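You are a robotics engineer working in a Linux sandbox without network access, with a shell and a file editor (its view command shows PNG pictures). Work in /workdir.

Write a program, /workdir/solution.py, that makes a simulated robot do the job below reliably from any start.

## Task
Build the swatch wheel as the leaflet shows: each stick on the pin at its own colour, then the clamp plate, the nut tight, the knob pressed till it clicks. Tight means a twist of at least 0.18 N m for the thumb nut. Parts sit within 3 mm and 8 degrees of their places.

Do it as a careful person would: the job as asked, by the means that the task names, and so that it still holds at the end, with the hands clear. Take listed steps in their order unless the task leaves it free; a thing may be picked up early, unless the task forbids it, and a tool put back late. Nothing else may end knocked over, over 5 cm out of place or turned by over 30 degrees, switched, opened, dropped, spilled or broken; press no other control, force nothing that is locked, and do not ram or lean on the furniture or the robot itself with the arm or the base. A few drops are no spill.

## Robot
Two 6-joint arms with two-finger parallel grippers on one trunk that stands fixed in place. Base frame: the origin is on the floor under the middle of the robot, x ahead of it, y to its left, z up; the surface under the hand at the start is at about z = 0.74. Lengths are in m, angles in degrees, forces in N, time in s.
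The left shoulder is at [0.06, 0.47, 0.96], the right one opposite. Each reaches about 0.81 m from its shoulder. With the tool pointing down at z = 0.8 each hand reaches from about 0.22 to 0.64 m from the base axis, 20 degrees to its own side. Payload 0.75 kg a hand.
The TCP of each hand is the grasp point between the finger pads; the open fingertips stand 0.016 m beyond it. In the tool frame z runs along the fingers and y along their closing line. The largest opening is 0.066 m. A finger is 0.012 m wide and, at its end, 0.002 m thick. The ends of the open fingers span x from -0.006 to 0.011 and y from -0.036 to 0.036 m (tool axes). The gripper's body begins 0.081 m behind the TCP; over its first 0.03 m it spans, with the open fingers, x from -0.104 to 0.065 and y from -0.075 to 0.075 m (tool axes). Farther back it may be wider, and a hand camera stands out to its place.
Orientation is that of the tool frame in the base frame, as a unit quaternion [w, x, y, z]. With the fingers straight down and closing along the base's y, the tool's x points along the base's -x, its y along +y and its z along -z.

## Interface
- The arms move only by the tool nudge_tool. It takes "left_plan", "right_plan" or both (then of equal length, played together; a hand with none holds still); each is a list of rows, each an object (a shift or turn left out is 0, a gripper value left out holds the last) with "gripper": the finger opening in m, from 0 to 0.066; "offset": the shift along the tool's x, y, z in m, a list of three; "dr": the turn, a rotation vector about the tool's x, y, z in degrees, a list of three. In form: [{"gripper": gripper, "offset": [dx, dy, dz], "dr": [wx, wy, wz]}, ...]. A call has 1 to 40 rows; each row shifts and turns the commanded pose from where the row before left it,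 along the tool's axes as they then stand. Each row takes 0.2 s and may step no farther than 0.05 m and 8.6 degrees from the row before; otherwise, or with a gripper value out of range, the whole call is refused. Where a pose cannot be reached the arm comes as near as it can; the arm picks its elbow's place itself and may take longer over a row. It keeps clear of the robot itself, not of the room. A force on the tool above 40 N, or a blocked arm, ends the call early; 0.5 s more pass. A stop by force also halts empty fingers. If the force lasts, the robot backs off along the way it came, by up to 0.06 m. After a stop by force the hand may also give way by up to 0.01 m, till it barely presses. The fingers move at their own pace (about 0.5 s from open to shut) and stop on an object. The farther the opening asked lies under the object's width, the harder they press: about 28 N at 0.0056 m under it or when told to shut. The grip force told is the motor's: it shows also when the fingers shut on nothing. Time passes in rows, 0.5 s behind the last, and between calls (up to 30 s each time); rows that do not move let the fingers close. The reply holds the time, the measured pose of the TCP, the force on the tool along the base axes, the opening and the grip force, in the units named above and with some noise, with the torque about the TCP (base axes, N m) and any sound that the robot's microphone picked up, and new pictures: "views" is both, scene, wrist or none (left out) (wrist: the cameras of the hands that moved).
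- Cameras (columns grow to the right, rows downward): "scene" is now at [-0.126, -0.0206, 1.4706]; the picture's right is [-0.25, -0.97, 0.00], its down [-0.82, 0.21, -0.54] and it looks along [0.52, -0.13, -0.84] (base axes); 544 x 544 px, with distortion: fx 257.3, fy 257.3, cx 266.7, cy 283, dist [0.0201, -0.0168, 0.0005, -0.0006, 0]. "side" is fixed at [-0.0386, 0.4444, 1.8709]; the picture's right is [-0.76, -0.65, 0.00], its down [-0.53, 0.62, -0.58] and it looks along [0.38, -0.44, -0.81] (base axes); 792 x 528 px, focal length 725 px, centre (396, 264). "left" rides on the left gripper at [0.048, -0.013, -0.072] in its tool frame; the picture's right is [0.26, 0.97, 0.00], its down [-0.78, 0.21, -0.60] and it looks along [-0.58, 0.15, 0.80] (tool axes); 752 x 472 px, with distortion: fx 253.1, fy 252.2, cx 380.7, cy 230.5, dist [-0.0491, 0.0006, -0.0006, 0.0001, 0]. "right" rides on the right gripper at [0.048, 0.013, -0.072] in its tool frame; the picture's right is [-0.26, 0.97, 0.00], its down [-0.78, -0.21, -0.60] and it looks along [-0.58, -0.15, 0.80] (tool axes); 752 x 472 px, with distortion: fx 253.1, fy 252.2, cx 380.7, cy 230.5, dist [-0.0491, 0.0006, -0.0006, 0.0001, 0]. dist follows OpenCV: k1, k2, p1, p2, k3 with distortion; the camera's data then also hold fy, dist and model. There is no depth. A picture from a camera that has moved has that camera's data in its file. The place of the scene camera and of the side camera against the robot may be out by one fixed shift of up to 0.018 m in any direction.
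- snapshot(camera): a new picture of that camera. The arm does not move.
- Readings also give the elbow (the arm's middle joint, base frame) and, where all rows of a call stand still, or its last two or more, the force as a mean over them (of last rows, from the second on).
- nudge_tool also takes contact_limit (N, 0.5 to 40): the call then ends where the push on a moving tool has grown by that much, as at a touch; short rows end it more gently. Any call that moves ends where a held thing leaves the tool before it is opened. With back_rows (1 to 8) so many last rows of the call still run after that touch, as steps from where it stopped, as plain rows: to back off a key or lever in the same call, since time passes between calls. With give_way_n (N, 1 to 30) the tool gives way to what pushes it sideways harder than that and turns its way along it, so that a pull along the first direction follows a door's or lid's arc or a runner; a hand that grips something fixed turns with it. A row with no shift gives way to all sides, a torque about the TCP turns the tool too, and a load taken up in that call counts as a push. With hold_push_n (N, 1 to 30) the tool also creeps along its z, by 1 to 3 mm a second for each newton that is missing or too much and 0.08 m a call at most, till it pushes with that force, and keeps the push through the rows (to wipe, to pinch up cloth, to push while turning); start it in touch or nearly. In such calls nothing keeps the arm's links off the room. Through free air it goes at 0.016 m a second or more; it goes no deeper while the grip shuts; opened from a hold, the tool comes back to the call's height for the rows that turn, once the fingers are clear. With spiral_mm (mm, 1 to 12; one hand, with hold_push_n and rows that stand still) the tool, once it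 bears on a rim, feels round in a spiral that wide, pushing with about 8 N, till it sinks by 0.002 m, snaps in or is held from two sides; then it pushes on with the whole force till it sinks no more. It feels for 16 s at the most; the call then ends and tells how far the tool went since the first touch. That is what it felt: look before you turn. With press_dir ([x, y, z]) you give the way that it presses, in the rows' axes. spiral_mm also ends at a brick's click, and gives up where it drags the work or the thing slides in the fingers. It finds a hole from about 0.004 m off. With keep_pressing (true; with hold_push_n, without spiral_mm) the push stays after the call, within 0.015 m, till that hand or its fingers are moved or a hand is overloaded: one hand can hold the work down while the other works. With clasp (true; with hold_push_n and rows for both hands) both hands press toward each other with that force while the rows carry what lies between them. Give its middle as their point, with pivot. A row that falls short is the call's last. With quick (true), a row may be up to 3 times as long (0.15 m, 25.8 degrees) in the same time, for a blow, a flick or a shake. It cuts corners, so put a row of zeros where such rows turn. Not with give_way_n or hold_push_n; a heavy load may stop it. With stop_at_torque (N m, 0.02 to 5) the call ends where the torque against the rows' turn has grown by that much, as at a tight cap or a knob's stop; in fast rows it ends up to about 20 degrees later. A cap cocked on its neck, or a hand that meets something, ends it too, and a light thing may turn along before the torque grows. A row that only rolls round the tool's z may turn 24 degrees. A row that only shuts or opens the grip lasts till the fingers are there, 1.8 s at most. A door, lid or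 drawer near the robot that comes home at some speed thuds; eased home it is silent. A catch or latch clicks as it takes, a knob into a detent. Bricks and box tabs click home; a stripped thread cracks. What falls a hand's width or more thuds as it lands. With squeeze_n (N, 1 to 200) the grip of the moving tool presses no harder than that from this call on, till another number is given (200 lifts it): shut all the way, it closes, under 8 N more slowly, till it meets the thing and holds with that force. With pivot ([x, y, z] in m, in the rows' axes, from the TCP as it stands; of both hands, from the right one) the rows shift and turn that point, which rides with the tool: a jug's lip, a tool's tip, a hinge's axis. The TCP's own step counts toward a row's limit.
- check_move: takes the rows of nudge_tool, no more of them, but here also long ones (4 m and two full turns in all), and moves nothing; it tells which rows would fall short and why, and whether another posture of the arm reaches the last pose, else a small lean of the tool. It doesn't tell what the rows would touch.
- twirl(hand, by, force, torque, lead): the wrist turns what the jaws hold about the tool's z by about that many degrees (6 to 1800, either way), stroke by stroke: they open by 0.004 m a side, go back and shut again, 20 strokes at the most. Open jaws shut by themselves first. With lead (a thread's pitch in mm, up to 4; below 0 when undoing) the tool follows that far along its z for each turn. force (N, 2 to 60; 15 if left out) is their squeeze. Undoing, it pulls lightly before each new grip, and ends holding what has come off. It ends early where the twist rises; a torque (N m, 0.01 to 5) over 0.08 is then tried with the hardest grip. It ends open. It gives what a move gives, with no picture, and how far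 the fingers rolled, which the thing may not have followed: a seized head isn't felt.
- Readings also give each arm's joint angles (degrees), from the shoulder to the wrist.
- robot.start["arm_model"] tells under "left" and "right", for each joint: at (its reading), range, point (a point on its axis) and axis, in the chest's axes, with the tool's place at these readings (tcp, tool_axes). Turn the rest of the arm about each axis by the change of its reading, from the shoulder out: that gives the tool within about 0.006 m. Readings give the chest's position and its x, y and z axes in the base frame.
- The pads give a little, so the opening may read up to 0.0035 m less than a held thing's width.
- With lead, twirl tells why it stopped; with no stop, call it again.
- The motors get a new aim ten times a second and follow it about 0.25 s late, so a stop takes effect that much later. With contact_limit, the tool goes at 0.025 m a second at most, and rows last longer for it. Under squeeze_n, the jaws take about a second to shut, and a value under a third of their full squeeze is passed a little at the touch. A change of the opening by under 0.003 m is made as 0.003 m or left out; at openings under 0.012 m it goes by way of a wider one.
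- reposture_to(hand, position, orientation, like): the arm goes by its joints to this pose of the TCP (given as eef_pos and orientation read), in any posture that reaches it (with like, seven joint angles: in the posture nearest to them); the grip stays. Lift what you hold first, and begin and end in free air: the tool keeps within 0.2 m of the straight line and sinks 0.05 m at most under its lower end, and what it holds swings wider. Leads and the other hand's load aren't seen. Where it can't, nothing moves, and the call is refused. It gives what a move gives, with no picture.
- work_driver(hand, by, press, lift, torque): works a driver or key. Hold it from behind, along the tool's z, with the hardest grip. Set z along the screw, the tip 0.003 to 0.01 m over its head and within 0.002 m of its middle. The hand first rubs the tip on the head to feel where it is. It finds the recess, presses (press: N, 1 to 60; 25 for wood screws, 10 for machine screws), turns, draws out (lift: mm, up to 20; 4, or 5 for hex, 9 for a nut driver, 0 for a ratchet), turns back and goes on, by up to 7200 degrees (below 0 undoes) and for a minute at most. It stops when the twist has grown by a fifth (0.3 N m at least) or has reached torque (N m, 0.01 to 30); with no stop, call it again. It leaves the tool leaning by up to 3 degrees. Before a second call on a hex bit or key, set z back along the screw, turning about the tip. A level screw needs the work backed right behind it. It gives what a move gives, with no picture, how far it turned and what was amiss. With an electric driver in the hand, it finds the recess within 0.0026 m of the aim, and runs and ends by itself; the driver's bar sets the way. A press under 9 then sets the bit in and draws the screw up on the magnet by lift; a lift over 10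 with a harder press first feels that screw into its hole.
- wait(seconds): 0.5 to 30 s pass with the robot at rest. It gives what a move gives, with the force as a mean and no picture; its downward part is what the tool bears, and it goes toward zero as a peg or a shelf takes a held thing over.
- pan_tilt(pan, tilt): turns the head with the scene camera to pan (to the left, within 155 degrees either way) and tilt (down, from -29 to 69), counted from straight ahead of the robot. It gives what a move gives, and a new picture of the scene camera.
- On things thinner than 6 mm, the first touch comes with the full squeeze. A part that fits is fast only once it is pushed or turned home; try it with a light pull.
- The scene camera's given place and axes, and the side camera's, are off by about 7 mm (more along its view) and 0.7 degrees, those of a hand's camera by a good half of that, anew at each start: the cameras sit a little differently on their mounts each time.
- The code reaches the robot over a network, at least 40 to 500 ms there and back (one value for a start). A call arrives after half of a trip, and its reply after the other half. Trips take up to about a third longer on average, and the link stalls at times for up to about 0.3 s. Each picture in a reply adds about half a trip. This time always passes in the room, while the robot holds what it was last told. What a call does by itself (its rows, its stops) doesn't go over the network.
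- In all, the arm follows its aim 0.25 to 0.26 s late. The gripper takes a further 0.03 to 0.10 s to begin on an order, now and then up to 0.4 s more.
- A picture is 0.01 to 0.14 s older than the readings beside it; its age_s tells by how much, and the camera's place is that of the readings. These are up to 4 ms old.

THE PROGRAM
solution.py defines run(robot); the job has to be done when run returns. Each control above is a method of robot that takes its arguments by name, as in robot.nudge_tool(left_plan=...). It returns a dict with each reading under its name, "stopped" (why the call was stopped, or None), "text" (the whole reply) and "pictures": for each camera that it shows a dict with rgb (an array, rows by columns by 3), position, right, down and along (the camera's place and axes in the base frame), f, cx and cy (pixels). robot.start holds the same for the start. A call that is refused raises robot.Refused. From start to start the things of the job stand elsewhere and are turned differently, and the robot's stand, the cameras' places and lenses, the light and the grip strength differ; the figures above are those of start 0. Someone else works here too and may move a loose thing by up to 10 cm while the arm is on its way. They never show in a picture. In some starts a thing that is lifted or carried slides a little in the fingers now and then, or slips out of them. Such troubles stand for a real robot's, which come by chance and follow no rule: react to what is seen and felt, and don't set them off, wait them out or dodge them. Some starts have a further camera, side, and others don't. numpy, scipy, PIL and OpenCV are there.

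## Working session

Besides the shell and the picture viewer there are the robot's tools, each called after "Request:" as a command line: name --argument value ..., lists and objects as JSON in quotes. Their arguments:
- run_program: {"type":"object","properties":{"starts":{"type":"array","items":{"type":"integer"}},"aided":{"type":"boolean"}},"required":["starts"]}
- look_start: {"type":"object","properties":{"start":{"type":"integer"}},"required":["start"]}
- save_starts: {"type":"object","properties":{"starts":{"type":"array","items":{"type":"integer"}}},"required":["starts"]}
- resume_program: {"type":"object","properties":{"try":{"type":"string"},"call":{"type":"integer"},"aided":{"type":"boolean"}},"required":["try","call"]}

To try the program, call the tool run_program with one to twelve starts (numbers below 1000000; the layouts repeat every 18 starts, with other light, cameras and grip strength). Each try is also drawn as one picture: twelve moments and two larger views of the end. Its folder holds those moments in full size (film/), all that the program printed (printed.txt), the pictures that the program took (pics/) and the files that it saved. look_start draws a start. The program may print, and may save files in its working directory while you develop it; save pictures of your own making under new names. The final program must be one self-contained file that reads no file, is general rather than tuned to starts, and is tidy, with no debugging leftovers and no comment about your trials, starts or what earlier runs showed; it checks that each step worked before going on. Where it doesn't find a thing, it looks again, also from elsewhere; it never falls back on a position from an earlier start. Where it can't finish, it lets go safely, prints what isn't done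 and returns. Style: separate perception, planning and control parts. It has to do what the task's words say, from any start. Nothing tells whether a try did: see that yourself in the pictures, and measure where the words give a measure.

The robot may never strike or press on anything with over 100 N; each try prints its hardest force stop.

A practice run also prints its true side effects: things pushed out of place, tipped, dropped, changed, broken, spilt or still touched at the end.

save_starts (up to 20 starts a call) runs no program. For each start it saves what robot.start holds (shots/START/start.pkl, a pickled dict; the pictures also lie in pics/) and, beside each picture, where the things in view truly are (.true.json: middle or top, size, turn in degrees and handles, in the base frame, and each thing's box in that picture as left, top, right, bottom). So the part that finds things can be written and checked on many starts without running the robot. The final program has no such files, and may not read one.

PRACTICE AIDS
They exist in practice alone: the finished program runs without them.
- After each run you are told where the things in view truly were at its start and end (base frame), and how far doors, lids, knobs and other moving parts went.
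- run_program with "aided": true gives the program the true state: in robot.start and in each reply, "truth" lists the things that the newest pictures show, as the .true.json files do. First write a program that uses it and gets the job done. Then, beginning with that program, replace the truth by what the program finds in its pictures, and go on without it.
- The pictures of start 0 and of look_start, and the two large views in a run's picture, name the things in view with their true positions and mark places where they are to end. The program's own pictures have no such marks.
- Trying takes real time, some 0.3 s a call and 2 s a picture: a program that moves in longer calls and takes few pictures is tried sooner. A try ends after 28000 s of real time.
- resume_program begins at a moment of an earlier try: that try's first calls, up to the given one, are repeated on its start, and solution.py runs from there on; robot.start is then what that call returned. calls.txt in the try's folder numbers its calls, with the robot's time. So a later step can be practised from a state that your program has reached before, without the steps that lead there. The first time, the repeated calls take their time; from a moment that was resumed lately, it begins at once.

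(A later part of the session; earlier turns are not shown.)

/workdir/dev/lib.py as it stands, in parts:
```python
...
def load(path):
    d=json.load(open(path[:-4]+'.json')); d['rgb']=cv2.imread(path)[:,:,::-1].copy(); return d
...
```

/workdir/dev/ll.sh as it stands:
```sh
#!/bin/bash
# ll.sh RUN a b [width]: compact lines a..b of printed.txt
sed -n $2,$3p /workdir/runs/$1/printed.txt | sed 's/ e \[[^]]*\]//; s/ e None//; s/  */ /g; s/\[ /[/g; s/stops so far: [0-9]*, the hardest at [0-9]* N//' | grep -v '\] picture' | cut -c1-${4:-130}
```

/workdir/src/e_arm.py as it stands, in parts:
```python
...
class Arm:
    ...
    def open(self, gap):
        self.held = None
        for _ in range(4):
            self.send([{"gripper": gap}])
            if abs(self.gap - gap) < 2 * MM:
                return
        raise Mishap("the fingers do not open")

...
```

```bash
cd /workdir; cat src/e_arm.py; cat src/a_geometry.py src/b_parts.py
```

```text
# ======================================================================================
# Control: one arm with its hand and camera
# ======================================================================================

class Mishap(Exception):
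    """A step went wrong in a way that another attempt may mend."""


class Refusal(Mishap):
    """The robot did not take a call, and nothing moved."""


class Arm:
    """Moves are given as true tool poses.

    The joints stick within a dead band, so each command leads its goal by what the joints
    trail in that direction. The readings are off by some millimetres and turned by a few
    degrees; that offset and that skew are measured from what the camera sees.
    """

    TRAIL = np.array([[-0.1, -2.6, -0.7, -0.2, -0.2, -0.25], [0.1, -0.45, 0.0, 0.25, 0.15, 0.25]])
    DRIFT = np.array([0.15, 0.9, 0.4, 0.3, 0.3, 0.3])
    RUN_UP = np.array([0.6, 0.9, 1.3, 0.9, -1.6, 1.2])

    def __init__(self, robot, side):
        self.robot, self.side, self.sign = robot, side, 1 if side == "left" else -1
        self.held, self.hold, self.heard_click = None, None, False
        self.kin = Kinematics(robot.start, side)
        self.offset, self.skew, self.levelled_at = np.zeros(3), np.zeros(3), None
        self.gain, self.trail = 1.0, self.TRAIL.copy()
        self._read(robot.start)
        self.aim = self.reading
        self.mount = inverse(self.reading) @ camera_pose(robot.start["pictures"][side])

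    # ---- Readings

    def _read(self, reply):
        self.reading = quaternion_pose(reply[self.side + "_eef_pos"], reply[self.side + "_orientation"])
        angles = np.array(reply[self.side + "_joint angles"])[self.kin.JOINTS]
        q = self.kin.solve(self.reading, angles)
        self.q = q if q is not None and np.abs(q - angles).max() < 3 else angles
        self.gap = reply[self.side + "_finger_gap"]
        self.squeeze = reply[self.side + "_grasp_force"]
        self.push = -np.dot(reply[self.side + "_force"], self.reading[:3, 2])
        self.twist = -np.dot(reply[self.side + "_ft_torque"], self.reading[:3, 2])

    def _skew_at(self, position):
        return rot([0, 0, self.kin.bearing(position)]) @ self.skew

    @property
    def pose(self):
        return displaced(self.reading, self.offset, self._skew_at(self.reading[:3, 3]))

    def as_read(self, t):
        return displaced(t, -self.offset, -self._skew_at(t[:3, 3] - self.offset))

    @property
    def skew_doubt(self):
        """The skew holds only about the posture in which it was measured."""
        change = np.inf if self.levelled_at is None else norm((self.q - self.levelled_at)[1:5])
        return min(0.2 + (change / 35) ** 2, 5.0)

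    def level_by(self, fit):
        """Corrects the skew by a thing that is known to stand level, and gives that thing's pose anew."""
        in_tool = inverse(self.pose) @ fit.pose
        self.skew += rot([0, 0, -self.kin.bearing(self.reading[:3, 3])]) @ rotvec(righting(fit.pose[:3, 2]))
        if fit.count >= 120 and fit.support > 0.7:
            self.levelled_at = self.q
        t = self.pose @ in_tool
        return flat(t[:3, 3], heading(t[:3, 0]))

    def align(self, tool, seen, true):
        """Corrects the readings by a thing that was seen from a tool pose, and whose true pose is given."""
        yaw = UP * difference(true, seen)[1]
        self.skew += yaw
        self.offset += true[:3, 3] - apply(displaced(tool, 0, yaw) @ inverse(tool), seen[:3, 3])

    def room(self, t):
        return self.kin.room(self.as_read(t))

    def call(self, name, **arguments):
        try:
            reply = getattr(self.robot, name)(**arguments)
        except self.robot.Refused as refusal:
            raise Refusal(f"{name} was refused: {refusal}") from None
        if self.side + "_eef_pos" in reply:
            self._read(reply)
        if reply["stopped"] or "out of reach" in reply["text"]:
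            self.aim = self.reading
        self.heard_click |= any(sound in str(reply.get("heard")) for sound in ("snap", "click"))
        return reply

    def picture(self):
        return self.call("snapshot", camera=self.side)["pictures"][self.side]

    def look(self):
        t = self.pose
        view = View(self.picture(), t @ self.mount, self.gain)
        return view.behind(*(apply(t, solid) for solid in finger_solids(self.gap)))

    def as_now(self, view):
        """The latest view, placed by the skew as it has been corrected since."""
        return view.placed(self.pose @ self.mount)

    # ---- Moves

    def _joints_for(self, t):
        q = self.kin.posture(self.as_read(t))
        if q is None or (q < self.kin.range[:, 0]).any() or (q > self.kin.range[:, 1]).any():
            raise Mishap("a place is out of reach")
        return q

    def _line(self, start, end, step):
        """Postures that take the tool straight from one posture to another."""
        a, b = self.kin.forward(start), self.kin.forward(end)
        rolled = self.kin.forward(np.r_[end[:5], start[5]])
        swing = abs(end[5] - start[5]) + norm(difference(rolled, a)[1])
        count = int(np.ceil(max(norm(b[:3, 3] - a[:3, 3]) / step, swing / 8.0, 1)))
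        path = []
        for share in np.arange(1, count) / count:
            q = start + share * (end - start)
            straight = self.kin.solve(pose(self.kin.forward(q)[:3, :3], a[:3, 3] + share * (b - a)[:3, 3]), q)
            path.append(q if straight is None else straight)
        return path + [end]

    def _rows(self, commands):
        rows = []
        for command in commands:
            move, rotation = difference(command, self.aim)
            count = int(np.ceil(max(norm(move) / 0.049, norm(rotation) / 8.5, 1)))
            for _ in range(count):
                before, self.aim = self.aim, displaced(self.aim, move / count, rotation / count)
                step = inverse(before) @ self.aim
                rows.append({"offset": step[:3, 3].tolist(), "dr": rotvec(step).tolist()})
        return rows

    def send(self, rows, **options):
        for first in range(0, len(rows), 40):
            reply = self.call("nudge_tool", **{self.side + "_plan": rows[first:first + 40]}, **options)
            if reply["stopped"]:
                raise Mishap(reply["stopped"])
        return reply

    def _drive(self, path, gap=None):
        """Runs through postures; where a joint turns about, its slack is taken up first."""
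        q, commands = self.q, []
        commanded = self.kin.solve(self.aim, q)
        lead = self.trail.mean(0) if commanded is None else commanded - q
        for goal in path:
            step = goal - q
            needed = np.where(np.abs(step) > 0.03, np.where(step > 0, self.trail[1], self.trail[0]), lead)
            if not commands and np.abs(needed - lead).max() > 0.5:
                commands.append(q + lead + 0.85 * (needed - lead))
            q, lead = goal, needed
            commands.append(q + lead)
        limits = self.kin.range + [0.05, -0.05]
        rows = self._rows([self.kin.forward(np.clip(c, limits[:, 0], limits[:, 1])) for c in commands])
        if gap is not None:
            rows[0]["gripper"] = gap
        return self.send(rows + [{}])

    def _path(self, targets, step):
        path = [self.q]
        for target in targets:
            path += self._line(path[-1], self._joints_for(target), step)
        return path[1:]

    def move(self, *targets, step=0.04, gap=None):
        """Goes straight from target to target."""
        return self._drive(self._path(targets, step), gap)

    def nudge(self, move, step=0.004, **options):
        """Shifts the command as it stands, so that the joints stay loaded as they are."""
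        count = int(np.ceil(norm(move) / step))
        return self.send(self._rows([displaced(self.aim, move * k / count) for k in range(1, count + 1)]) + [{}],
                         **options)

    def lower(self, target, point=(0, 0, 0), push=5 * MM):
        """Comes down the last of the way in steps, and tells how far short it stayed; push limits the pressing."""
        allowed = self.miss(target, point)[2] + push
        for share in (0.7, 1.0, 1.0):
            height = self.miss(target, point)[2]
            step = min(max(share * height, height - 3 * MM), allowed)
            if height < MM or step < 0.5 * MM:
                break
            self.nudge(-UP * step)
            allowed -= step
        return self.miss(target, point)[2]

    def feel_down(self, target, point):
        """Comes down in short steps to a height, or till it touches lightly."""
        free, height = max(self.push, 2.5), self.miss(target, point)[2]
        for _ in range(10):
            self.nudge(-UP * 1.8 * MM)
            before, height = height, self.miss(target, point)[2]
            if height < 0.5 * MM or (before - height < MM and self.push > free + 2.5):
                break

    def relax(self):
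        """Takes the command back to where the arm is, so that it barely presses."""
        self.send(self._rows([self.kin.forward(self.q + self.trail.mean(0))]) + [{}])

    def press(self, point, most, shove=0.0):
        """Pushes a point of the tool down harder step by step, till a click is heard or a force is reached.

        If it has not clicked by then, a shove follows; the stop on force is its normal end.
        """
        start = self.pose
        with suppress(Mishap):
            for _ in range(14):
                if self.heard_click or self.push > most:
                    break
                self.nudge(-UP * 4 * MM - 0.5 * self.miss(start, point) * [1, 1, 0], step=0.005)
            if shove and not self.heard_click:
                self.nudge(-UP * shove, step=shove / 2)
        self.relax()

    def roll(self, angle, **options):
        """Turns the wrist alone, clockwise as seen from above; tells whether it went all the way."""
        aim, start, count = self.aim, self.q[5], int(np.ceil(max(abs(angle), 1) / 24))
        self.aim = aim @ turn(z=angle)
        rows = [{"dr": [0, 0, angle / count]}] * count + [{}]
        stopped = self.call("nudge_tool", **{self.side + "_plan": rows}, **options)["stopped"]
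        if stopped:
            self.send(self._rows([aim @ turn(z=self.q[5] - start)]))
        return not stopped

    def rise(self, height):
        self.move(raised(self.pose, height), step=0.015)

    def fly(self, target):
        """Goes up to the travel height, and over to above the target."""
        move, rotation = difference(target, self.pose)
        if norm(move[:2]) < 0.025 and norm(rotation) < 12 and self.pose[2, 3] > target[2, 3] - 0.01:
            return
        if self.pose[2, 3] < TRAVEL_HEIGHT - 0.01:
            self.move(raised(self.pose, min(0.03, TRAVEL_HEIGHT - self.pose[2, 3])), overhead(self, self.pose))
        self.swing(overhead(self, target))

    def swing(self, target):
        """Goes by the joints through free air; this also makes the commanded pose known exactly."""
        q = self._joints_for(target)
        command = self.kin.forward(q + self.trail[(q > self.q).astype(int), np.arange(6)])
        x, y, z, w = Rotation.from_matrix(command[:3, :3]).as_quat()
        try:
            reply = self.call("reposture_to", hand=self.side, position=command[:3, 3].tolist(),
                              orientation=[w, x, y, z], like=np.insert(q, 2, 0.0).tolist())
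        except Refusal:
            self.move(target)
            return
        if reply["stopped"]:
            raise Mishap(reply["stopped"])
        self.aim = command

    def arrive(self, target, via=(), gap=None, step=0.04):
        """Comes to a pose with each joint from its own fixed side, which makes the end repeatable."""
        goal = self._joints_for(target)
        start = goal - self.RUN_UP
        start[5] = np.clip(start[5], *self.kin.range[5])
        path = self._path(via, step)
        path += self._line(path[-1] if path else self.q, start - 0.2 * self.RUN_UP * [1, 1, 1, 1, 1, 0], step)
        self._drive(path + [start, start + 0.4 * self.RUN_UP, start + 0.75 * self.RUN_UP, goal], gap)
        used = (self.RUN_UP > 0).astype(int), np.arange(6)
        change = self.trail[used] - self.TRAIL[used] + 0.3 * np.clip(goal - self.q, -0.6, 0.6)
        self.trail[used] = self.TRAIL[used] + np.clip(change, -self.DRIFT, self.DRIFT)

    def miss(self, target, point=(0, 0, 0)):
        """How far a point of the tool is from where it would be at the target."""
        return apply(self.pose, point) - apply(target, point)

    def settle(self, target, within, point=(0, 0, 0), tries=5, **options):
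        """Arrives again and again, till a point of the tool is that near its place sideways."""
        for _ in range(tries):
            self.arrive(target, **options)
            options = {}
            miss = self.miss(target, point)
            if norm(miss[:2]) < within and abs(miss[2]) < within + MM:
                break

    # ---- Fingers

    def open(self, gap):
        self.held = None
        for _ in range(4):
            self.send([{"gripper": gap}])
            if abs(self.gap - gap) < 2 * MM:
                return
        raise Mishap("the fingers do not open")

    def close(self):
        self.send([{"gripper": 0.0}], squeeze_n=200)
        for _ in range(3):
            if self.squeeze < 10:
                self.send([{}])

    def ease_grip(self):
        self.send([{}], squeeze_n=5)

    def grips(self, width):
        return -4.5 * MM < self.gap - width < 2.5 * MM and self.squeeze > 10
import copy
from contextlib import suppress
from typing import NamedTuple

import cv2
import numpy as np
from scipy.spatial.transform import Rotation

MM = 0.001
UP = np.array([0.0, 0.0, 1.0])


# ======================================================================================
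# Geometry: poses are 4 x 4 matrices, lengths in metres, angles in degrees
# ======================================================================================

def pose(rotation=np.eye(3), position=(0, 0, 0)):
    t = np.eye(4)
    t[:3, :3], t[:3, 3] = rotation, position
    return t


def shift(x=0.0, y=0.0, z=0.0):
    return pose(position=(x, y, z))


def rot(vector):
    return Rotation.from_rotvec(vector, degrees=True).as_matrix()


def turn(x=0.0, y=0.0, z=0.0):
    return pose(rot([x, y, z]))


def rotvec(rotation):
    return Rotation.from_matrix(rotation[:3, :3]).as_rotvec(degrees=True)


def inverse(t):
    return pose(t[:3, :3].T, -t[:3, :3].T @ t[:3, 3])


def apply(t, points):
    return np.asarray(points, float) @ t[:3, :3].T + t[:3, 3]


def norm(v):
    return np.linalg.norm(v, axis=-1)


def unit(v):
    return v / np.maximum(norm(v), 1e-12)[..., None]


def wrap(angle):
    return (angle + 180.0) % 360.0 - 180.0


def heading(v):
    return float(np.degrees(np.arctan2(v[1], v[0])))


def polar(radius, angle, z=0.0):
    radius, angle, z = np.broadcast_arrays(radius, np.radians(angle), z)
    return np.stack([radius * np.cos(angle), radius * np.sin(angle), z], -1).astype(float)


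def flat(position, yaw=0.0):
    """The pose of a level thing."""
    return pose(rot([0, 0, yaw]), position)


def righting(normal):
    """The smallest rotation that brings a direction upright."""
    axis = np.cross(normal, UP)
    return rot(unit(axis) * np.degrees(np.arctan2(norm(axis), normal[2])))


def tilt_of(t):
    return float(np.degrees(np.arccos(np.clip(t[2, 2], -1, 1))))


def difference(a, b):
    """Shift and rotation vector, in the base axes, that lead from pose b to pose a."""
    return a[:3, 3] - b[:3, 3], rotvec(a[:3, :3] @ b[:3, :3].T)


def displaced(t, move, rotation=(0, 0, 0)):
    return pose(rot(rotation) @ t[:3, :3], t[:3, 3] + move)


def raised(t, height):
    return displaced(t, UP * height)


def quaternion_pose(position, q):
    return pose(Rotation.from_quat([q[1], q[2], q[3], q[0]]).as_matrix(), position)




# ======================================================================================
# The parts and the hand, each in its own frame
# ======================================================================================

TABLE = 0.74
BOARD = TABLE + 6 * MM
RAILS = TABLE + 16 * MM

# The wheel's origin is the middle of the hub's top; x points at the red sector, and the
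# other colours follow clockwise. The leaflet puts the sticks on in this order, five a step.
COLOURS = {
    "red": (190, 20, 30), "orange": (235, 110, 25), "yellow": (235, 205, 40), "green": (40, 150, 60),
    "teal": (20, 150, 145), "blue": (25, 65, 185), "purple": (95, 30, 135), "pink": (235, 105, 165),
    "brown": (95, 50, 35), "black": (30, 30, 30),
}
HUB_HEIGHT = TABLE + 43 * MM
HUB_RADIUS, RIM_INNER, RIM_OUTER = 38.8 * MM, 70.1 * MM, 79 * MM
SECTOR_FLOOR, SECTOR_INNER, SECTOR_OUTER, SECTOR_HALF = -8.1 * MM, 41.4 * MM, 68 * MM, 15.0
PIN_CIRCLE, PIN_HEIGHT = 32 * MM, 7.5 * MM
POST_RADIUS, POST_HEIGHT = 3 * MM, 46 * MM

# A stick's origin is the middle of its hole on the underside; x points at the nail.
STICK_WIDTH, STICK_THICKNESS, STICK_HOLE = 11.3 * MM, 3 * MM, 2.75 * MM
STICK_END, NAIL_START, NAIL_TIP, NAIL_WIDTH = -8.5 * MM, 49.9 * MM, 82.5 * MM, 18 * MM

# The round parts have their origins in the middle of their undersides.
PLATE_RADIUS, PLATE_THICKNESS, BOSS_RADIUS, PLATE_HEIGHT = 40 * MM, 7.5 * MM, 11 * MM, 19.5 * MM
NUT_RADIUS, NUT_HEIGHT, BORE = 14 * MM, 12 * MM, 3 * MM
KNOB_RADIUS, KNOB_GIRDLE, KNOB_HEIGHT = 12 * MM, 16 * MM, 24 * MM
KNOB_RINGS = np.array([(7.9, 0), (7.9, 9.6), (12, 12.8), (12, 18.3), (6.1, 24)]) * MM     # radius and height

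# The heights of their undersides over the hub; the nut's thread takes at NUT_START.
PLATE_SEAT = 4 * MM
NUT_START, NUT_SEAT = 30 * MM, PLATE_SEAT + PLATE_HEIGHT
KNOB_SEAT = 38 * MM
TIGHT = 0.18            # N m

# A finger, from the inner face of the one on the tool's +y side: the tip's corners on the camera's
# side and on the far side, and the directions of the two edges that rise from them.
TIP_NEAR, TIP_FAR = np.array([8.8, 0, 16]) * MM, np.array([-0.9, 0, 16]) * MM
TIP_THICKNESS = np.array([0, 2.39, 0]) * MM
EDGE_NEAR, EDGE_FAR = np.array([5.81, 13.49, -30]) * MM, np.array([-11.1, 3.12, -30]) * MM
WIDE_OPEN = 0.066


def seat(colour):
    """Where the stick of a colour belongs on the wheel."""
    return turn(z=-36.0 * list(COLOURS).index(colour)) @ shift(PIN_CIRCLE)
```

```bash
cd /workdir; dev/ll.sh 021_start10 60 125 170
```

```text
 [43 90] l 1 [306.4 12.3 805.1] q [60 33 97 8 29 -18] F [1.3, -1.9, -5.0] g 30.1 0 tw -0.04
 [44 92] l 6 [306.6 12.7 850.6] q [60 28 95 6 35 -17] F [-0.1, 2.0, -6.6] g 30.1 0 tw -0.01
 [45 93] l 1 [306.6 12.6 851. ] q [60 28 95 7 35 -17] F [-0.9, 2.2, -5.7] g 65.9 0 tw -0.02
 find_wheel False -> [313.4 19.5 782.2] tilt(0.6 -0.5) yaw -42.1 s0.96 n229
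# move_wheel
 [47 96] l 3 [306.5 12.1 876. ] q [60 25 94 6 39 -16] F [-1.0, 1.0, -6.7] g 65.9 0 tw 0.01
 [48 97] l repost [318.1 18.8 875.1] q [61 39 67 -1 76 49] F [-7.6, 13.5, -0.7] g 65.9 0 tw 0.03
 [49 99] l 3 [318.1 18.6 855.9] q [61 40 68 -1 73 49] F [2.8, -3.6, 3.6] g 49.9 0 tw 0.02
 find_wheel True -> [312.9 19.7 783.4] tilt(1.3 0.9) yaw -42.2 s0.99 n287
 [51 100] l 3 [317.5 21.5 848.8] q [60 40 70 0 71 47] F [2.2, -4.6, 2.7] g 30.1 0 tw 0.01
 [52 102] l 5 [318.4 19.8 811. ] q [60 44 71 0 66 47] F [2.5, -4.3, 4.7] g 30.1 0 tw -0.03
 [53 103] l 1 [318.2 19.6 810.8] q [60 44 71 0 66 47] F [-0.9, 1.7, 3.3] g 5.1 31 tw 0.04
 [54 105] l 5 [321.9 6.4 810. ] q [61 47 65 0 70 57] F [-6.3, 22.2, 3.2] g 5.1 32 tw -0.04
 [55 106] l 3 [319.2 2.7 810.3] q [61 47 64 0 71 57] F [-6.1, 22.8, 2.4] g 5.1 31 tw -0.06
 [56 107] l 1 [309.7 -5.4 809.9] q [62 48 64 1 70 58] F [-4.3, 8.2, 1.6] g 30.1 0 tw -0.03
 [57 109] l 5 [307.4 -5.3 852.1] q [62 44 62 1 75 58] F [-1.1, 1.9, -6.4] g 30.1 0 tw -0.01
 [58 110] l 1 [307.1 -5.5 853. ] q [62 44 62 1 75 58] F [1.4, -3.6, -4.8] g 65.9 0 tw -0.00
 find_wheel False -> [315.2 2.9 783.4] tilt(-0.0 0.1) yaw -44.6 s0.99 n322
# move_wheel
 [60 113] l 4 [307. -6. 872.6] q [62 43 60 1 78 58] F [-0.9, 0.8, -6.0] g 65.9 0 tw -0.03
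 [61 114] l repost [316.9 -0.7 874.7] q [61 43 60 0 79 2] F [1.4, -3.7, -4.9] g 65.9 0 tw 0.01
 [62 116] l 3 [317.7 -1.4 855.8] q [61 44 61 0 76 1] F [2.6, -3.0, 4.3] g 49.9 0 tw -0.03
 find_wheel True -> [315.7 4. 783.3] tilt(-0.1 -0.1) yaw -44.6 s0.99 n306
 [64 117] l 3 [318.6 -0.9 853.9] q [61 44 62 0 75 6] F [7.5, -13.3, 0.2] g 30.1 0 tw -0.02
 [65 119] l 5 [318.9 -0.8 811.4] q [61 47 64 0 70 6] F [1.7, -3.8, 2.8] g 30.1 0 tw -0.02
 [66 120] l 1 [317.9 -1.3 811.1] q [61 47 64 0 70 6] F [-0.9, -0.5, 5.6] g 5.1 31 tw -0.03
 [67 122] l 5 [318.7 -1.3 811.2] q [61 47 64 0 70 14] F [-6.2, 20.2, 3.2] g 5.1 31 tw -0.06
 [68 123] l 2 [318.8 -1.3 811.2] q [61 47 64 0 70 15] F [-5.7, 20.0, 3.3] g 5.1 31 tw -0.06
 [69 124] l 1 [310.2 -7.3 810.6] q [62 48 63 0 70 15] F [-6.0, 12.8, 1.3] g 30.1 0 tw -0.04
 [70 126] l 5 [309.1 -5.9 854.1] q [62 44 61 0 76 15] F [-0.4, 3.1, -5.5] g 30.1 0 tw -0.01
 [71 127] l 1 [308.9 -6. 854.2] q [62 44 61 0 76 15] F [-1.6, 1.6, -5.5] g 65.9 0 tw -0.00
 find_wheel False -> [315.5 3.4 783.4] tilt(-0.0 -0.1) yaw -44.7 s1.00 n319
# move_wheel
 [73 129] l 4 [308.7 -5.5 874.7] q [62 43 60 0 78 15] F [0.1, 0.3, -5.3] g 65.9 0 tw -0.02
 [74 130] l repost [317.5 -0.1 875.2] q [61 43 60 0 79 2] F [-7.8, 14.2, -1.6] g 65.9 0 tw 0.03
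 [75 132] l 2 [318.6 0.6 855.5] q [61 44 61 0 76 1] F [1.7, -3.9, 3.1] g 49.9 0 tw 0.02
 find_wheel True -> [315.3 3.9 783.2] tilt(-0.1 -0.1) yaw -44.6 s1.00 n308
 [77 133] l 2 [317.5 0.8 850.5] q [61 44 62 0 75 8] F [3.1, -3.6, 3.3] g 30.1 0 tw -0.03
 [78 134] l 4 [317.1 0.5 810.7] q [61 47 64 0 70 8] F [1.7, -4.0, 3.2] g 30.1 0 tw 0.01
 [79 136] l 1 [316.7 0.3 810.3] q [61 47 64 0 70 8] F [3.8, -6.5, 6.3] g 5.1 31 tw 0.02
 [80 137] l 4 [317.2 0.4 810.3] q [61 47 64 0 70 16] F [-5.8, 15.3, 1.1] g 5.1 31 tw -0.06
 [81 138] l 2 [317.2 0.3 810.3] q [62 48 64 -1 70 17] F [-5.9, 20.8, 4.1] g 5.4 31 tw 0.01
 [82 139] l 1 [309.6 -4.7 809.8] q [62 48 64 -1 70 17] F [-3.8, 8.3, 2.1] g 30.4 0 tw -0.01
 [83 141] l 5 [309.4 -4.4 853.3] q [62 44 61 0 76 17] F [-0.6, 1.3, -5.6] g 30.4 0 tw -0.05
 [84 142] l 1 [309.2 -4.5 853.3] q [62 44 61 0 76 17] F [-0.2, 1.9, -5.9] g 65.9 0 tw -0.02
 find_wheel False -> [315.2 3.2 783.3] tilt(0.1 -0.0) yaw -44.6 s1.00 n323
# move_wheel
 [86 145] l 3 [309.7 -5.1 874.5] q [62 43 59 0 79 17] F [-1.7, 2.4, -6.6] g 65.9 0 tw 0.02
 [87 146] l repost [316.3 -0.6 874.5] q [61 43 59 0 79 3] F [8.5, -15.7, -0.3] g 65.9 0 tw 0.01
 [88 147] l 3 [315.5 0.9 857.3] q [61 43 62 0 75 2] F [1.0, -3.6, 4.0] g 49.9 0 tw 0.04
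 find_wheel True -> [315.2 3.6 783.2] tilt(-0.0 -0.0) yaw -44.6 s1.00 n306
 [90 149] l 3 [317.2 1.5 849.5] q [61 44 62 0 75 6] F [-6.8, 14.3, -0.5] g 30.1 0 tw 0.03
 [91 150] l 5 [316.4 -0.2 813.1] q [61 47 64 0 70 6] F [2.1, -4.6, 3.6] g 30.1 0 tw 0.00
 [92 152] l 1 [316.8 0.1 812.9] q [61 47 64 0 70 6] F [0.7, -0.9, 5.0] g 5.1 31 tw -0.10
 [93 153] l 5 [317.4 -0.1 813. ] q [61 47 64 0 70 14] F [1.6, 3.4, 0.8] g 5.1 31 tw -0.08
 [94 154] l 2 [317.5 -0.1 813. ] q [61 47 64 0 70 15] F [2.4, 5.5, 3.0] g 5.1 32 tw -0.04
 [95 156] l 1 [310.2 -4.6 813.1] q [62 47 64 0 70 15] F [-2.2, 3.5, 1.5] g 30.1 0 tw -0.05
 [96 157] l 5 [309.5 -6.7 855.9] q [62 44 61 0 76 15] F [-1.9, 2.7, -5.2] g 30.1 0 tw -0.00
```

```bash
cd /workdir; for s in 15 1; do echo == $s; grep -E "^ *find_wheel False|# move_wheel|Trying|# align|# fit_stick" runs/021_start$s/printed.txt | sed 's/  */ /g' | grep -v move_wheel | cut -c1-80 | awk 'NR<8 || (NR%6==0 && NR<60)'; done; cat src/c2_wheel.py | head -60; python3 -c "
import pickle; S=pickle.load(open('shots/0/start.pkl','rb')); print(S['arm_model']['left']['range'])"; cat dev/hook.py
```

```text
== 15
 find_wheel False -> [582.3 -3.6 775.4] tilt(-1.8 -4.8) yaw 62.7 s0.94 n301
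 find_wheel False -> [583.7 -17.2 773.6] tilt(-0.3 4.8) yaw 67.3 s0.97 n308
 find_wheel False -> [472.2 3.5 773.9] tilt(0.5 -0.5) yaw 49.6 s0.97 n194
 find_wheel False -> [306.4 -3.2 775.4] tilt(0.6 -0.5) yaw 28.1 s0.97 n232
 find_wheel False -> [313.9 -4.5 780.1] tilt(0.3 0.1) yaw 27.6 s1.00 n327
 find_wheel False -> [314.5 -4.4 780.2] tilt(0.0 0.0) yaw 27.9 s0.99 n324
 find_wheel False -> [314.9 -4.4 779.8] tilt(0.0 0.0) yaw 28.1 s0.99 n324
 find_wheel False -> [314.8 -4.4 780. ] tilt(-0.0 0.0) yaw 28.7 s0.98 n321
 find_wheel False -> [314.6 -4.9 780.2] tilt(0.0 0.0) yaw 29.0 s0.99 n324
 find_wheel False -> [314.8 -5.1 780.1] tilt(0.0 0.1) yaw 29.3 s0.99 n320
Trying again: the wheel cannot be brought within reach
 find_wheel False -> [315.6 -4.8 779.9] tilt(-0.0 0.0) yaw 31.2 s0.99 n319
 find_wheel False -> [315.8 -4.8 780. ] tilt(0.0 0.0) yaw 31.7 s1.00 n328
 find_wheel False -> [314.3 -2.6 783.4] tilt(-0.0 -0.0) yaw 29.6 s1.00 n323
# fit_stick teal
== 1
 find_wheel False -> [580. 36.1 783.3] tilt(3.2 4.5) yaw -177.4 s0.96 n304
 find_wheel False -> [619.5 90.1 789.3] tilt(-0.3 0.2) yaw -176.9 s0.96 n302
 find_wheel False -> [618.8 91.1 788.4] tilt(-0.1 0.0) yaw -176.9 s0.98 n311
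 find_wheel False -> [618.4 91.4 788.3] tilt(-0.1 0.0) yaw -176.9 s0.98 n311
 find_wheel False -> [618.5 92.1 787.9] tilt(0.0 -0.0) yaw -176.7 s0.98 n309
 find_wheel False -> [317.2 25.6 792.3] tilt(-1.1 -2.2) yaw -178.3 s0.96 n175
# align_arms
# fit_stick teal
# fit_stick brown


# ---- The wheel -----------------------------------------------------------------------

def wheel_outline(eye):
    """The borders of the coloured sectors, and the hub and rim where they cut across them."""
    floor, tops = [], []
    for middle in np.arange(0, 360, 36):
        arc = middle + np.linspace(-12.5, 12.5, 8)
        for side in (-1, 1):
            angle = middle + side * SECTOR_HALF
            floor.append(level_edges(polar(np.linspace(44, 66, 10) * MM, angle, SECTOR_FLOOR),
                                     polar(side, angle + 90)))
        floor += [round_edge(SECTOR_INNER, SECTOR_FLOOR, -1, arc), round_edge(SECTOR_OUTER, SECTOR_FLOOR, 1, arc)]
        tops += [round_edge(HUB_RADIUS, 0, -1, arc), round_edge(RIM_INNER, 0, 1, arc)]
    floor, tops = joined(floor), joined(tops)

    def sighted(points, z):
        return (points + (eye - points) * ((z - points[:, 2]) / (eye[2] - points[:, 2]))[:, None])[:, :2]

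    over, under = norm(sighted(floor[0], 0)), sighted(tops[0], SECTOR_FLOOR)
    off_middle = np.abs((np.degrees(np.arctan2(under[:, 1], under[:, 0])) + 18) % 36 - 18)
    on_colour = (norm(under) > SECTOR_INNER + MM) & (norm(under) < SECTOR_OUTER - MM) & (off_middle < SECTOR_HALF - 1.5)
    return joined([floor[:, (over > HUB_RADIUS + MM) & (over < RIM_INNER - MM)], tops[:, on_colour]])


def wheel_guesses(view, near, span, yaws, count=3):
    """The likeliest poses of the wheel about a place, from its ring of colours."""
    step = 3 * MM
    cells = int(SECTOR_OUTER / step)
    points, colours, seen = view.plan(near + UP * SECTOR_FLOOR, span + cells * step, step)
    picture = hue_and_light(colours)
    picture = (picture - np.float32([0, 0, 0, 0.3])) * seen[..., None]
    palette = hue_and_light(np.array(list(COLOURS.values())))
    palette -= palette.mean(0)
    x, y = np.mgrid[-cells:cells + 1, -cells:cells + 1] * step
    ring = (np.abs(np.hypot(x, y) - 54 * MM) < 12 * MM)[..., None]
    scores = []
    for yaw in yaws:
        sector = np.round((yaw - np.degrees(np.arctan2(y, x))) / 36).astype(int) % 10
        scores.append(cv2.matchTemplate(picture, palette[sector] * ring, cv2.TM_CCORR))
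    scores = np.array(scores)
    return [flat(points[row + cells, column + cells] - UP * SECTOR_FLOOR, yaws[scores[:, row, column].argmax()])
            for row, column in peaks_of(scores.max(0), count, 3)]


def stick_solid(t):
    """A stick's shaft and nail as convex solids."""
    def box(x0, x1, width, height):
        return apply(t, [(x, y, z) for x in (x0, x1) for y in (-width / 2, width / 2) for z in (0, height)])
    return [box(STICK_END, NAIL_START, STICK_WIDTH, STICK_THICKNESS), box(NAIL_START, NAIL_TIP, NAIL_WIDTH, 6 * MM)]


def drum_solid(t, radius, bottom, top):
    return apply(t, np.vstack([polar(radius, np.arange(0, 360, 20), z) for z in (bottom, top)]))


def wheel_load(t, fitted):
    """What hides parts of the wheel, given the names of the things on it."""
    solids = [stick_solid(t @ seat(name))[0] for name in fitted if name in COLOURS]
[[-175.0, 175.0], [-104.0, 70.0], [0.0, 0.0], [2.0, 178.0], [-175.0, 175.0], [-105.0, 126.0], [-175.0, 175.0]]


# ---- development hooks
import pickle,time
np.set_printoptions(precision=4, suppress=True, linewidth=200)
FIRST=globals().get('FIRST',0); START={}
LOG=[]; TRUTH={}; JOB=[]; DEPTH=[0]
_call=Arm.call
def _logged(self,name,**kw):
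    r=_call(self,name,**kw)
    keep={k:v for k,v in r.items() if k!='pictures'}
    for t in r.get('truth',[]): TRUTH[t['name']]=t
    j=JOB[0] if JOB else None
    LOG.append(dict(n=FIRST+len(LOG)+1,S=None if LOG else START,name=name,side=self.side,kw=kw,r=keep,pose=self.pose,reading=self.reading,mount=self.mount,gain=self.gain,gap=self.gap,skew=self.skew.copy(),q=self.q,hold=self.hold,held=self.held and self.held.name,
        wheel=j and j.wheel,fitted=j and list(j.fitted),state=j and pickle.dumps(_state(j))))
    if name!='snapshot':
        qa=self.kin.solve(self.aim,self.q); h=self.side
        extra=[l for l in r['text'].split('\n') if not l.startswith(('clock','left_','right_','chest','head pan','left joints','right joints','truth'))]
        print('  [%d %.0f] %s %s'%(FIRST+len(LOG),r['clock'],h[0],name[:6] if name!='nudge_tool' else len(kw.get(h+'_plan',[]))),np.round(self.pose[:3,3]*1e3,1),'e',None if qa is None or name=='reposture_to' else np.round(qa-self.q,1),'q',np.round(self.q).astype(int),'F',r[h+'_force'],'g %.1f %.0f tw %.2f'%(self.gap*1e3,self.squeeze,self.twist),*extra)
    else: print('  [%d] picture'%(FIRST+len(LOG)))
    return r
Arm.call=_logged
def _state(j):
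    return dict(arms=[{k:(v.name if k=='held' and v else v) for k,v in vars(a).items() if k not in('robot','kin')} for a in j.arms],working=j.working and j.working.side,seen=j.wheel_known,
        wheel=j.wheel,fitted=j.fitted,lying={p.name:t for p,t in j.lying.items()},hints={p.name:t for p,t in j.hints.items()})
def restore(j,blob):
    s=pickle.loads(blob); P={p.name:p for p in PARTS}; A={a.side:a for a in j.arms}
    for a,d in zip(j.arms,s['arms']): vars(a).update(d); a.held=P.get(a.held)
    j.working=A.get(s['working']); j.wheel_known=s['seen']; j.wheel=s['wheel']; j.fitted=s['fitted']; j.lying={P[n]:t for n,t in s['lying'].items()}; j.hints={P[n]:t for n,t in s['hints'].items()}
def resumed(robot):
    import base64,zlib
    blob,S=pickle.loads(zlib.decompress(base64.b64decode(BLOB))); START.update(S)
    j=Job.__new__(Job); j.robot=robot; j.arms=[Arm.__new__(Arm) for _ in range(2)]
    for a,s in zip(j.arms,('left','right')): a.robot=robot; a.side=s; a.kin=Kinematics(S,s)
    j.tight=j.clicked=False
    for a in j.arms: a.heard_click=False
    restore(j,blob); JOB[:]=[j]; return j
def truth(arm,*names):
    r=arm.call('snapshot',camera=arm.side)
    for t in r.get('truth',[]):
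        if any(n in t['name'] for n in names): print('      TRUE',t['name'],t['centre'],'yaw',t['yaw'],'tilt',t['tilt'],t.get('foot_top_z'))
def show(t): return '%s tilt(%.1f %.1f) yaw %.1f'%(np.round(t[:3,3]*1e3,1),*np.degrees(t[:2,2]),heading(t[:3,0]))
def showfit(f): return None if f is None else '%s s%.2f n%d'%(show(f.pose),f.support,f.count)
def _fmt(x):
    if isinstance(x,Fit): return showfit(x)
    if isinstance(x,np.ndarray): return show(x) if x.shape==(4,4) else str(np.round(x*1e3,1))
    return getattr(x,'name',getattr(x,'side',None)) or (str(x) if isinstance(x,(bool,np.bool_,str,float,type(None))) else '')
def _trace(owner,name,entry=False):
    f=owner[name] if isinstance(owner,dict) else getattr(owner,name,None)
    if f is None: return
    def g(*a,**k):
        tag=' '.join(filter(None,[name]+[_fmt(x) for x in a if not isinstance(x,(float,)) and not(isinstance(x,np.ndarray) and x.ndim==2)]))
        if entry: print('#',tag)
        r=f(*a,**k)
        if not entry and (r is not None or name!='find'): print('   ',tag,'->',_fmt(r))
        return r
    if isinstance(owner,dict): owner[name]=g
    else: setattr(owner,name,g)
for n in('find_wheel','held_pose','stick_is_seated'): _trace(globals(),n)
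for c in(Stick,RoundPart): _trace(c,'find')
for n in('offset',): _trace(Job,n)
_trace(globals(),'height_on_post')
for n in('align_arms','fit_stick','move_wheel','locate_wheel','take','thread_pin','thread_post','press_with_fingertips','inspect_sticks','recover','set_down','put_on_post','tighten_nut','fit_knob','press_knob','reach_for_nut','run_nut_down','draw_nut_tight','start_knob'): _trace(Job,n,True)
_al=Arm.align
def _align(self,*a): _al(self,*a); print('    aligned',self.side,np.round(self.offset*1e3,1),np.round(self.skew,1))
Arm.align=_align
_init=Job.__init__
def _jinit(self,robot): _init(self,robot); JOB[:]=[self]; START.update({k:robot.start[k] for k in('arm_model','chest axes','chest position')})
Job.__init__=_jinit
_run=run
def run(robot):
    try: _run(robot)
    finally:
        pickle.dump(LOG,open('log.pkl','wb')); print('cpu %.0f'%time.process_time()); print(' \n'*700)
```

```bash
cd /workdir; grep -n "# move_wheel\|# align" runs/021_start1/printed.txt; a=$(grep -n "# move_wheel" runs/021_start1/printed.txt | head -1 | cut -d: -f1); dev/ll.sh 021_start1 $a $((a+85)) 150
```

```text
34:# move_wheel
44:# move_wheel
54:# move_wheel
64:# move_wheel
74:# move_wheel
89:# align_arms
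# move_wheel
 [20 50] l repost [574.1 53.2 873. ] q [28 54 51 49 55 -73] F [-16.6, 8.7, 1.3] g 66.0 0 tw -0.01
 [21 51] l 3 [588.2 44.3 859.1] q [29 60 42 47 56 -70] F [-18.8, 10.1, 2.4] g 50.0 0 tw 0.03
 find_wheel True -> None
# locate_wheel left
 [23 56] l 5 [576.2 52.9 869.3] q [28 55 50 48 55 -73] F [19.4, -10.7, -2.8] g 50.0 0 tw -0.07
 [24 58] l repost [551.8 78.8 908.8] q [37 44 55 7 57 -3] F [16.6, -11.3, 0.2] g 50.0 0 tw 0.01
 find_wheel False -> [619.5 90.1 789.3] tilt(-0.3 0.2) yaw -176.9 s0.96 n302
# move_wheel
 [26 62] l repost [605.7 96.5 873.7] q [24 55 48 43 57 -69] F [-16.9, 8.2, 0.7] g 50.0 0 tw 0.01
 [27 63] l 3 [618.9 88.9 860.7] q [25 61 38 42 59 -65] F [-21.8, 9.4, 1.1] g 50.0 0 tw -0.01
 find_wheel True -> None
# locate_wheel left
 [29 68] l 5 [605.1 97.7 870. ] q [24 55 47 43 58 -68] F [20.5, -8.9, -2.2] g 50.0 0 tw -0.06
 [30 69] l repost [582. 119.7 911.3] q [32 43 56 7 57 -4] F [17.4, -11.5, 0.6] g 50.0 0 tw 0.04
 find_wheel False -> [618.8 91.1 788.4] tilt(-0.1 0.0) yaw -176.9 s0.98 n311
# move_wheel
 [32 72] l repost [605.9 97.5 873.8] q [24 55 48 43 57 -69] F [-17.4, 7.5, 2.1] g 50.0 0 tw -0.03
 [33 74] l 3 [619.6 89.1 861.3] q [25 61 39 42 59 -65] F [-21.5, 9.2, 0.5] g 50.0 0 tw 0.04
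 find_wheel True -> None
# locate_wheel left
 [35 78] l 5 [606.6 97.3 868.5] q [24 56 47 43 58 -68] F [21.2, -9.8, -1.7] g 50.0 0 tw -0.04
 [36 79] l repost [581.6 120.4 910.9] q [32 43 56 7 56 -4] F [18.3, -10.3, -0.1] g 50.0 0 tw 0.03
 find_wheel False -> [618.4 91.4 788.3] tilt(-0.1 0.0) yaw -176.9 s0.98 n311
# move_wheel
 [38 84] l repost [604.4 97.6 873.2] q [24 54 49 44 57 -69] F [-17.5, 8.6, 0.6] g 50.0 0 tw -0.04
 [39 85] l 3 [618.2 91. 859.9] q [24 60 40 42 58 -67] F [-20.7, 8.8, 1.7] g 50.0 0 tw 0.06
 find_wheel True -> None
# locate_wheel left
 [41 90] l 5 [603.8 99.1 869.3] q [24 55 49 43 57 -69] F [21.6, -9.5, -2.9] g 50.0 0 tw -0.01
 [42 91] l repost [582.2 120.7 911. ] q [32 43 57 7 56 -4] F [17.3, -9.3, -1.2] g 50.0 0 tw 0.03
 find_wheel False -> [618.5 92.1 787.9] tilt(0.0 -0.0) yaw -176.7 s0.98 n309
# move_wheel
 [44 95] l repost [604.8 98. 873.4] q [24 54 49 43 57 -69] F [-17.4, 7.0, 1.1] g 50.0 0 tw -0.02
 [45 96] l 3 [619.8 90.6 859.5] q [24 61 39 42 59 -66] F [-14.4, 7.0, 0.6] g 50.0 0 tw 0.02
 find_wheel True -> [626.9 94.6 798.6] tilt(-2.4 0.4) yaw -175.9 s0.94 n205
 [47 99] l 4 [625. 94.8 863.9] q [25 61 36 37 60 -62] F [-20.6, 9.6, 0.9] g 30.0 0 tw 0.02
 [48 100] l 5 [625.4 93.2 826.6] q [25 64 38 38 56 -66] F [5.3, -2.1, 3.6] g 30.0 0 tw -0.01
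 [49 101] l 1 [625.2 92.8 825.7] q [25 64 38 38 56 -66] F [-9.4, 4.9, 4.6] g 5.0 33 tw -0.01
 [50 108] l 29 [320.2 21.2 810.2] q [54 30 108 69 18 -85] F [8.2, -10.1, -11.1] g 5.2 33 tw -0.09
 [51 109] l 2 [319.7 21.3 810.2] q [54 30 107 68 18 -83] F [-1.4, 2.5, -6.8] g 5.2 33 tw 0.04
 [52 110] l 1 [322.3 15.9 822.3] q [54 29 107 69 18 -83] F [-0.1, -0.1, -4.7] g 30.2 0 tw -0.02
 [53 112] l 6 [322. 16.7 868.7] q [54 23 106 52 21 -66] F [-0.6, 0.5, -5.5] g 30.2 0 tw -0.01
 [54 113] l 1 [322. 16.5 870.1] q [54 23 106 52 21 -66] F [1.4, -1.1, -5.6] g 66.0 0 tw 0.06
 find_wheel False -> [317.2 25.6 792.3] tilt(-1.1 -2.2) yaw -178.3 s0.96 n175
# align_arms
# locate_wheel left
 [56 116] l repost [322.5 17.8 926. ] q [59 34 65 2 79 -2] F [-8.0, 13.7, -1.9] g 66.0 0 tw 0.01
 find_wheel True -> [288.1 14.2 787.3] tilt(4.2 1.1) yaw 177.1 s0.99 n285
# locate_wheel right
 [58 118] l repost [352.4 458.4 900.6] q [-2 -4 128 8 56 -7] F [10.7, 0.0, -1.1] g 66.0 0 tw 0.02
 [59 120] r repost [304. 25.7 917.2] q [64 45 48 0 87 0] F [-8.2, -16.5, -3.1] g 66.0 0 tw 0.00
 find_wheel True -> [292.2 23.7 783.6] tilt(3.3 -2.4) yaw 177.9 s0.97 n313
# locate_wheel left
 [61 123] r repost [351.8 -459.3 900.2] q [-1 -5 128 5 55 -4] F [8.1, 0.0, -1.0] g 66.0 0 tw 0.06
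 [62 125] l repost [307.2 13.3 917.9] q [59 35 65 7 79 -4] F [-8.7, 13.4, -2.4] g 66.0 0 tw 0.01
 find_wheel True -> [299.4 15.3 787.1] tilt(-0.0 0.1) yaw 177.3 s0.97 n311
 aligned right [-0.3 -1.3 -0.3] [-4. 0.7 -0.3]
 aligned left [0.3 1.3 -4.1] [6.6 1. 0.3]
# fit_stick red
# take right red
 [64 128] l repost [352.3 459.2 901.1] q [-2 -5 128 8 56 -7] F [10.0, 0.6, 0.1] g 66.0 0 tw -0.04
 [65 131] r repost [507. -255.6 875.9] q [24 33 78 4 69 -160] F [-11.7, -5.8, -0.3] g 66.0 0 tw -0.01
 [66 133] r 8 [507.6 -254.4 804.5] q [24 39 81 5 59 -161] F [2.8, 0.3, 2.7] g 66.0 0 tw 0.04
 find red [533.2 -253. 753.6] -> [538.2 -264.1 756.9] tilt(1.2 0.2) yaw -178.4 s0.99 n75
 [68 136] r 7 [511.8 -264.8 786.5] q [23 41 82 5 57 -162] F [1.9, 1.6, 3.1] g 26.0 0 tw 0.05
 [69 137] r 6 [510.5 -265.1 768.3] q [23 43 82 5 54 -162] F [0.4, 0.4, 4.0] g 26.0 0 tw 0.04
 [70 138] r 2 [510.2 -265.3 767. ] q [23 43 82 5 54 -162] F [0.0, -0.6, 3.4] g 26.0 0 tw 0.01
 [71 139] r 1 [510.2 -264.9 767. ] q [23 43 82 5 54 -162] F [0.3, 0.0, 3.5] g 9.8 33 tw 0.01
 [72 141] r 5 [509.6 -265.9 795.5] q [23 40 82 5 58 -161] F [-0.3, -0.8, -6.0] g 9.8 33 tw -0.03
 held_pose red -> [28. -0.4 9.5] tilt(0.5 -0.3) yaw 179.1
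```

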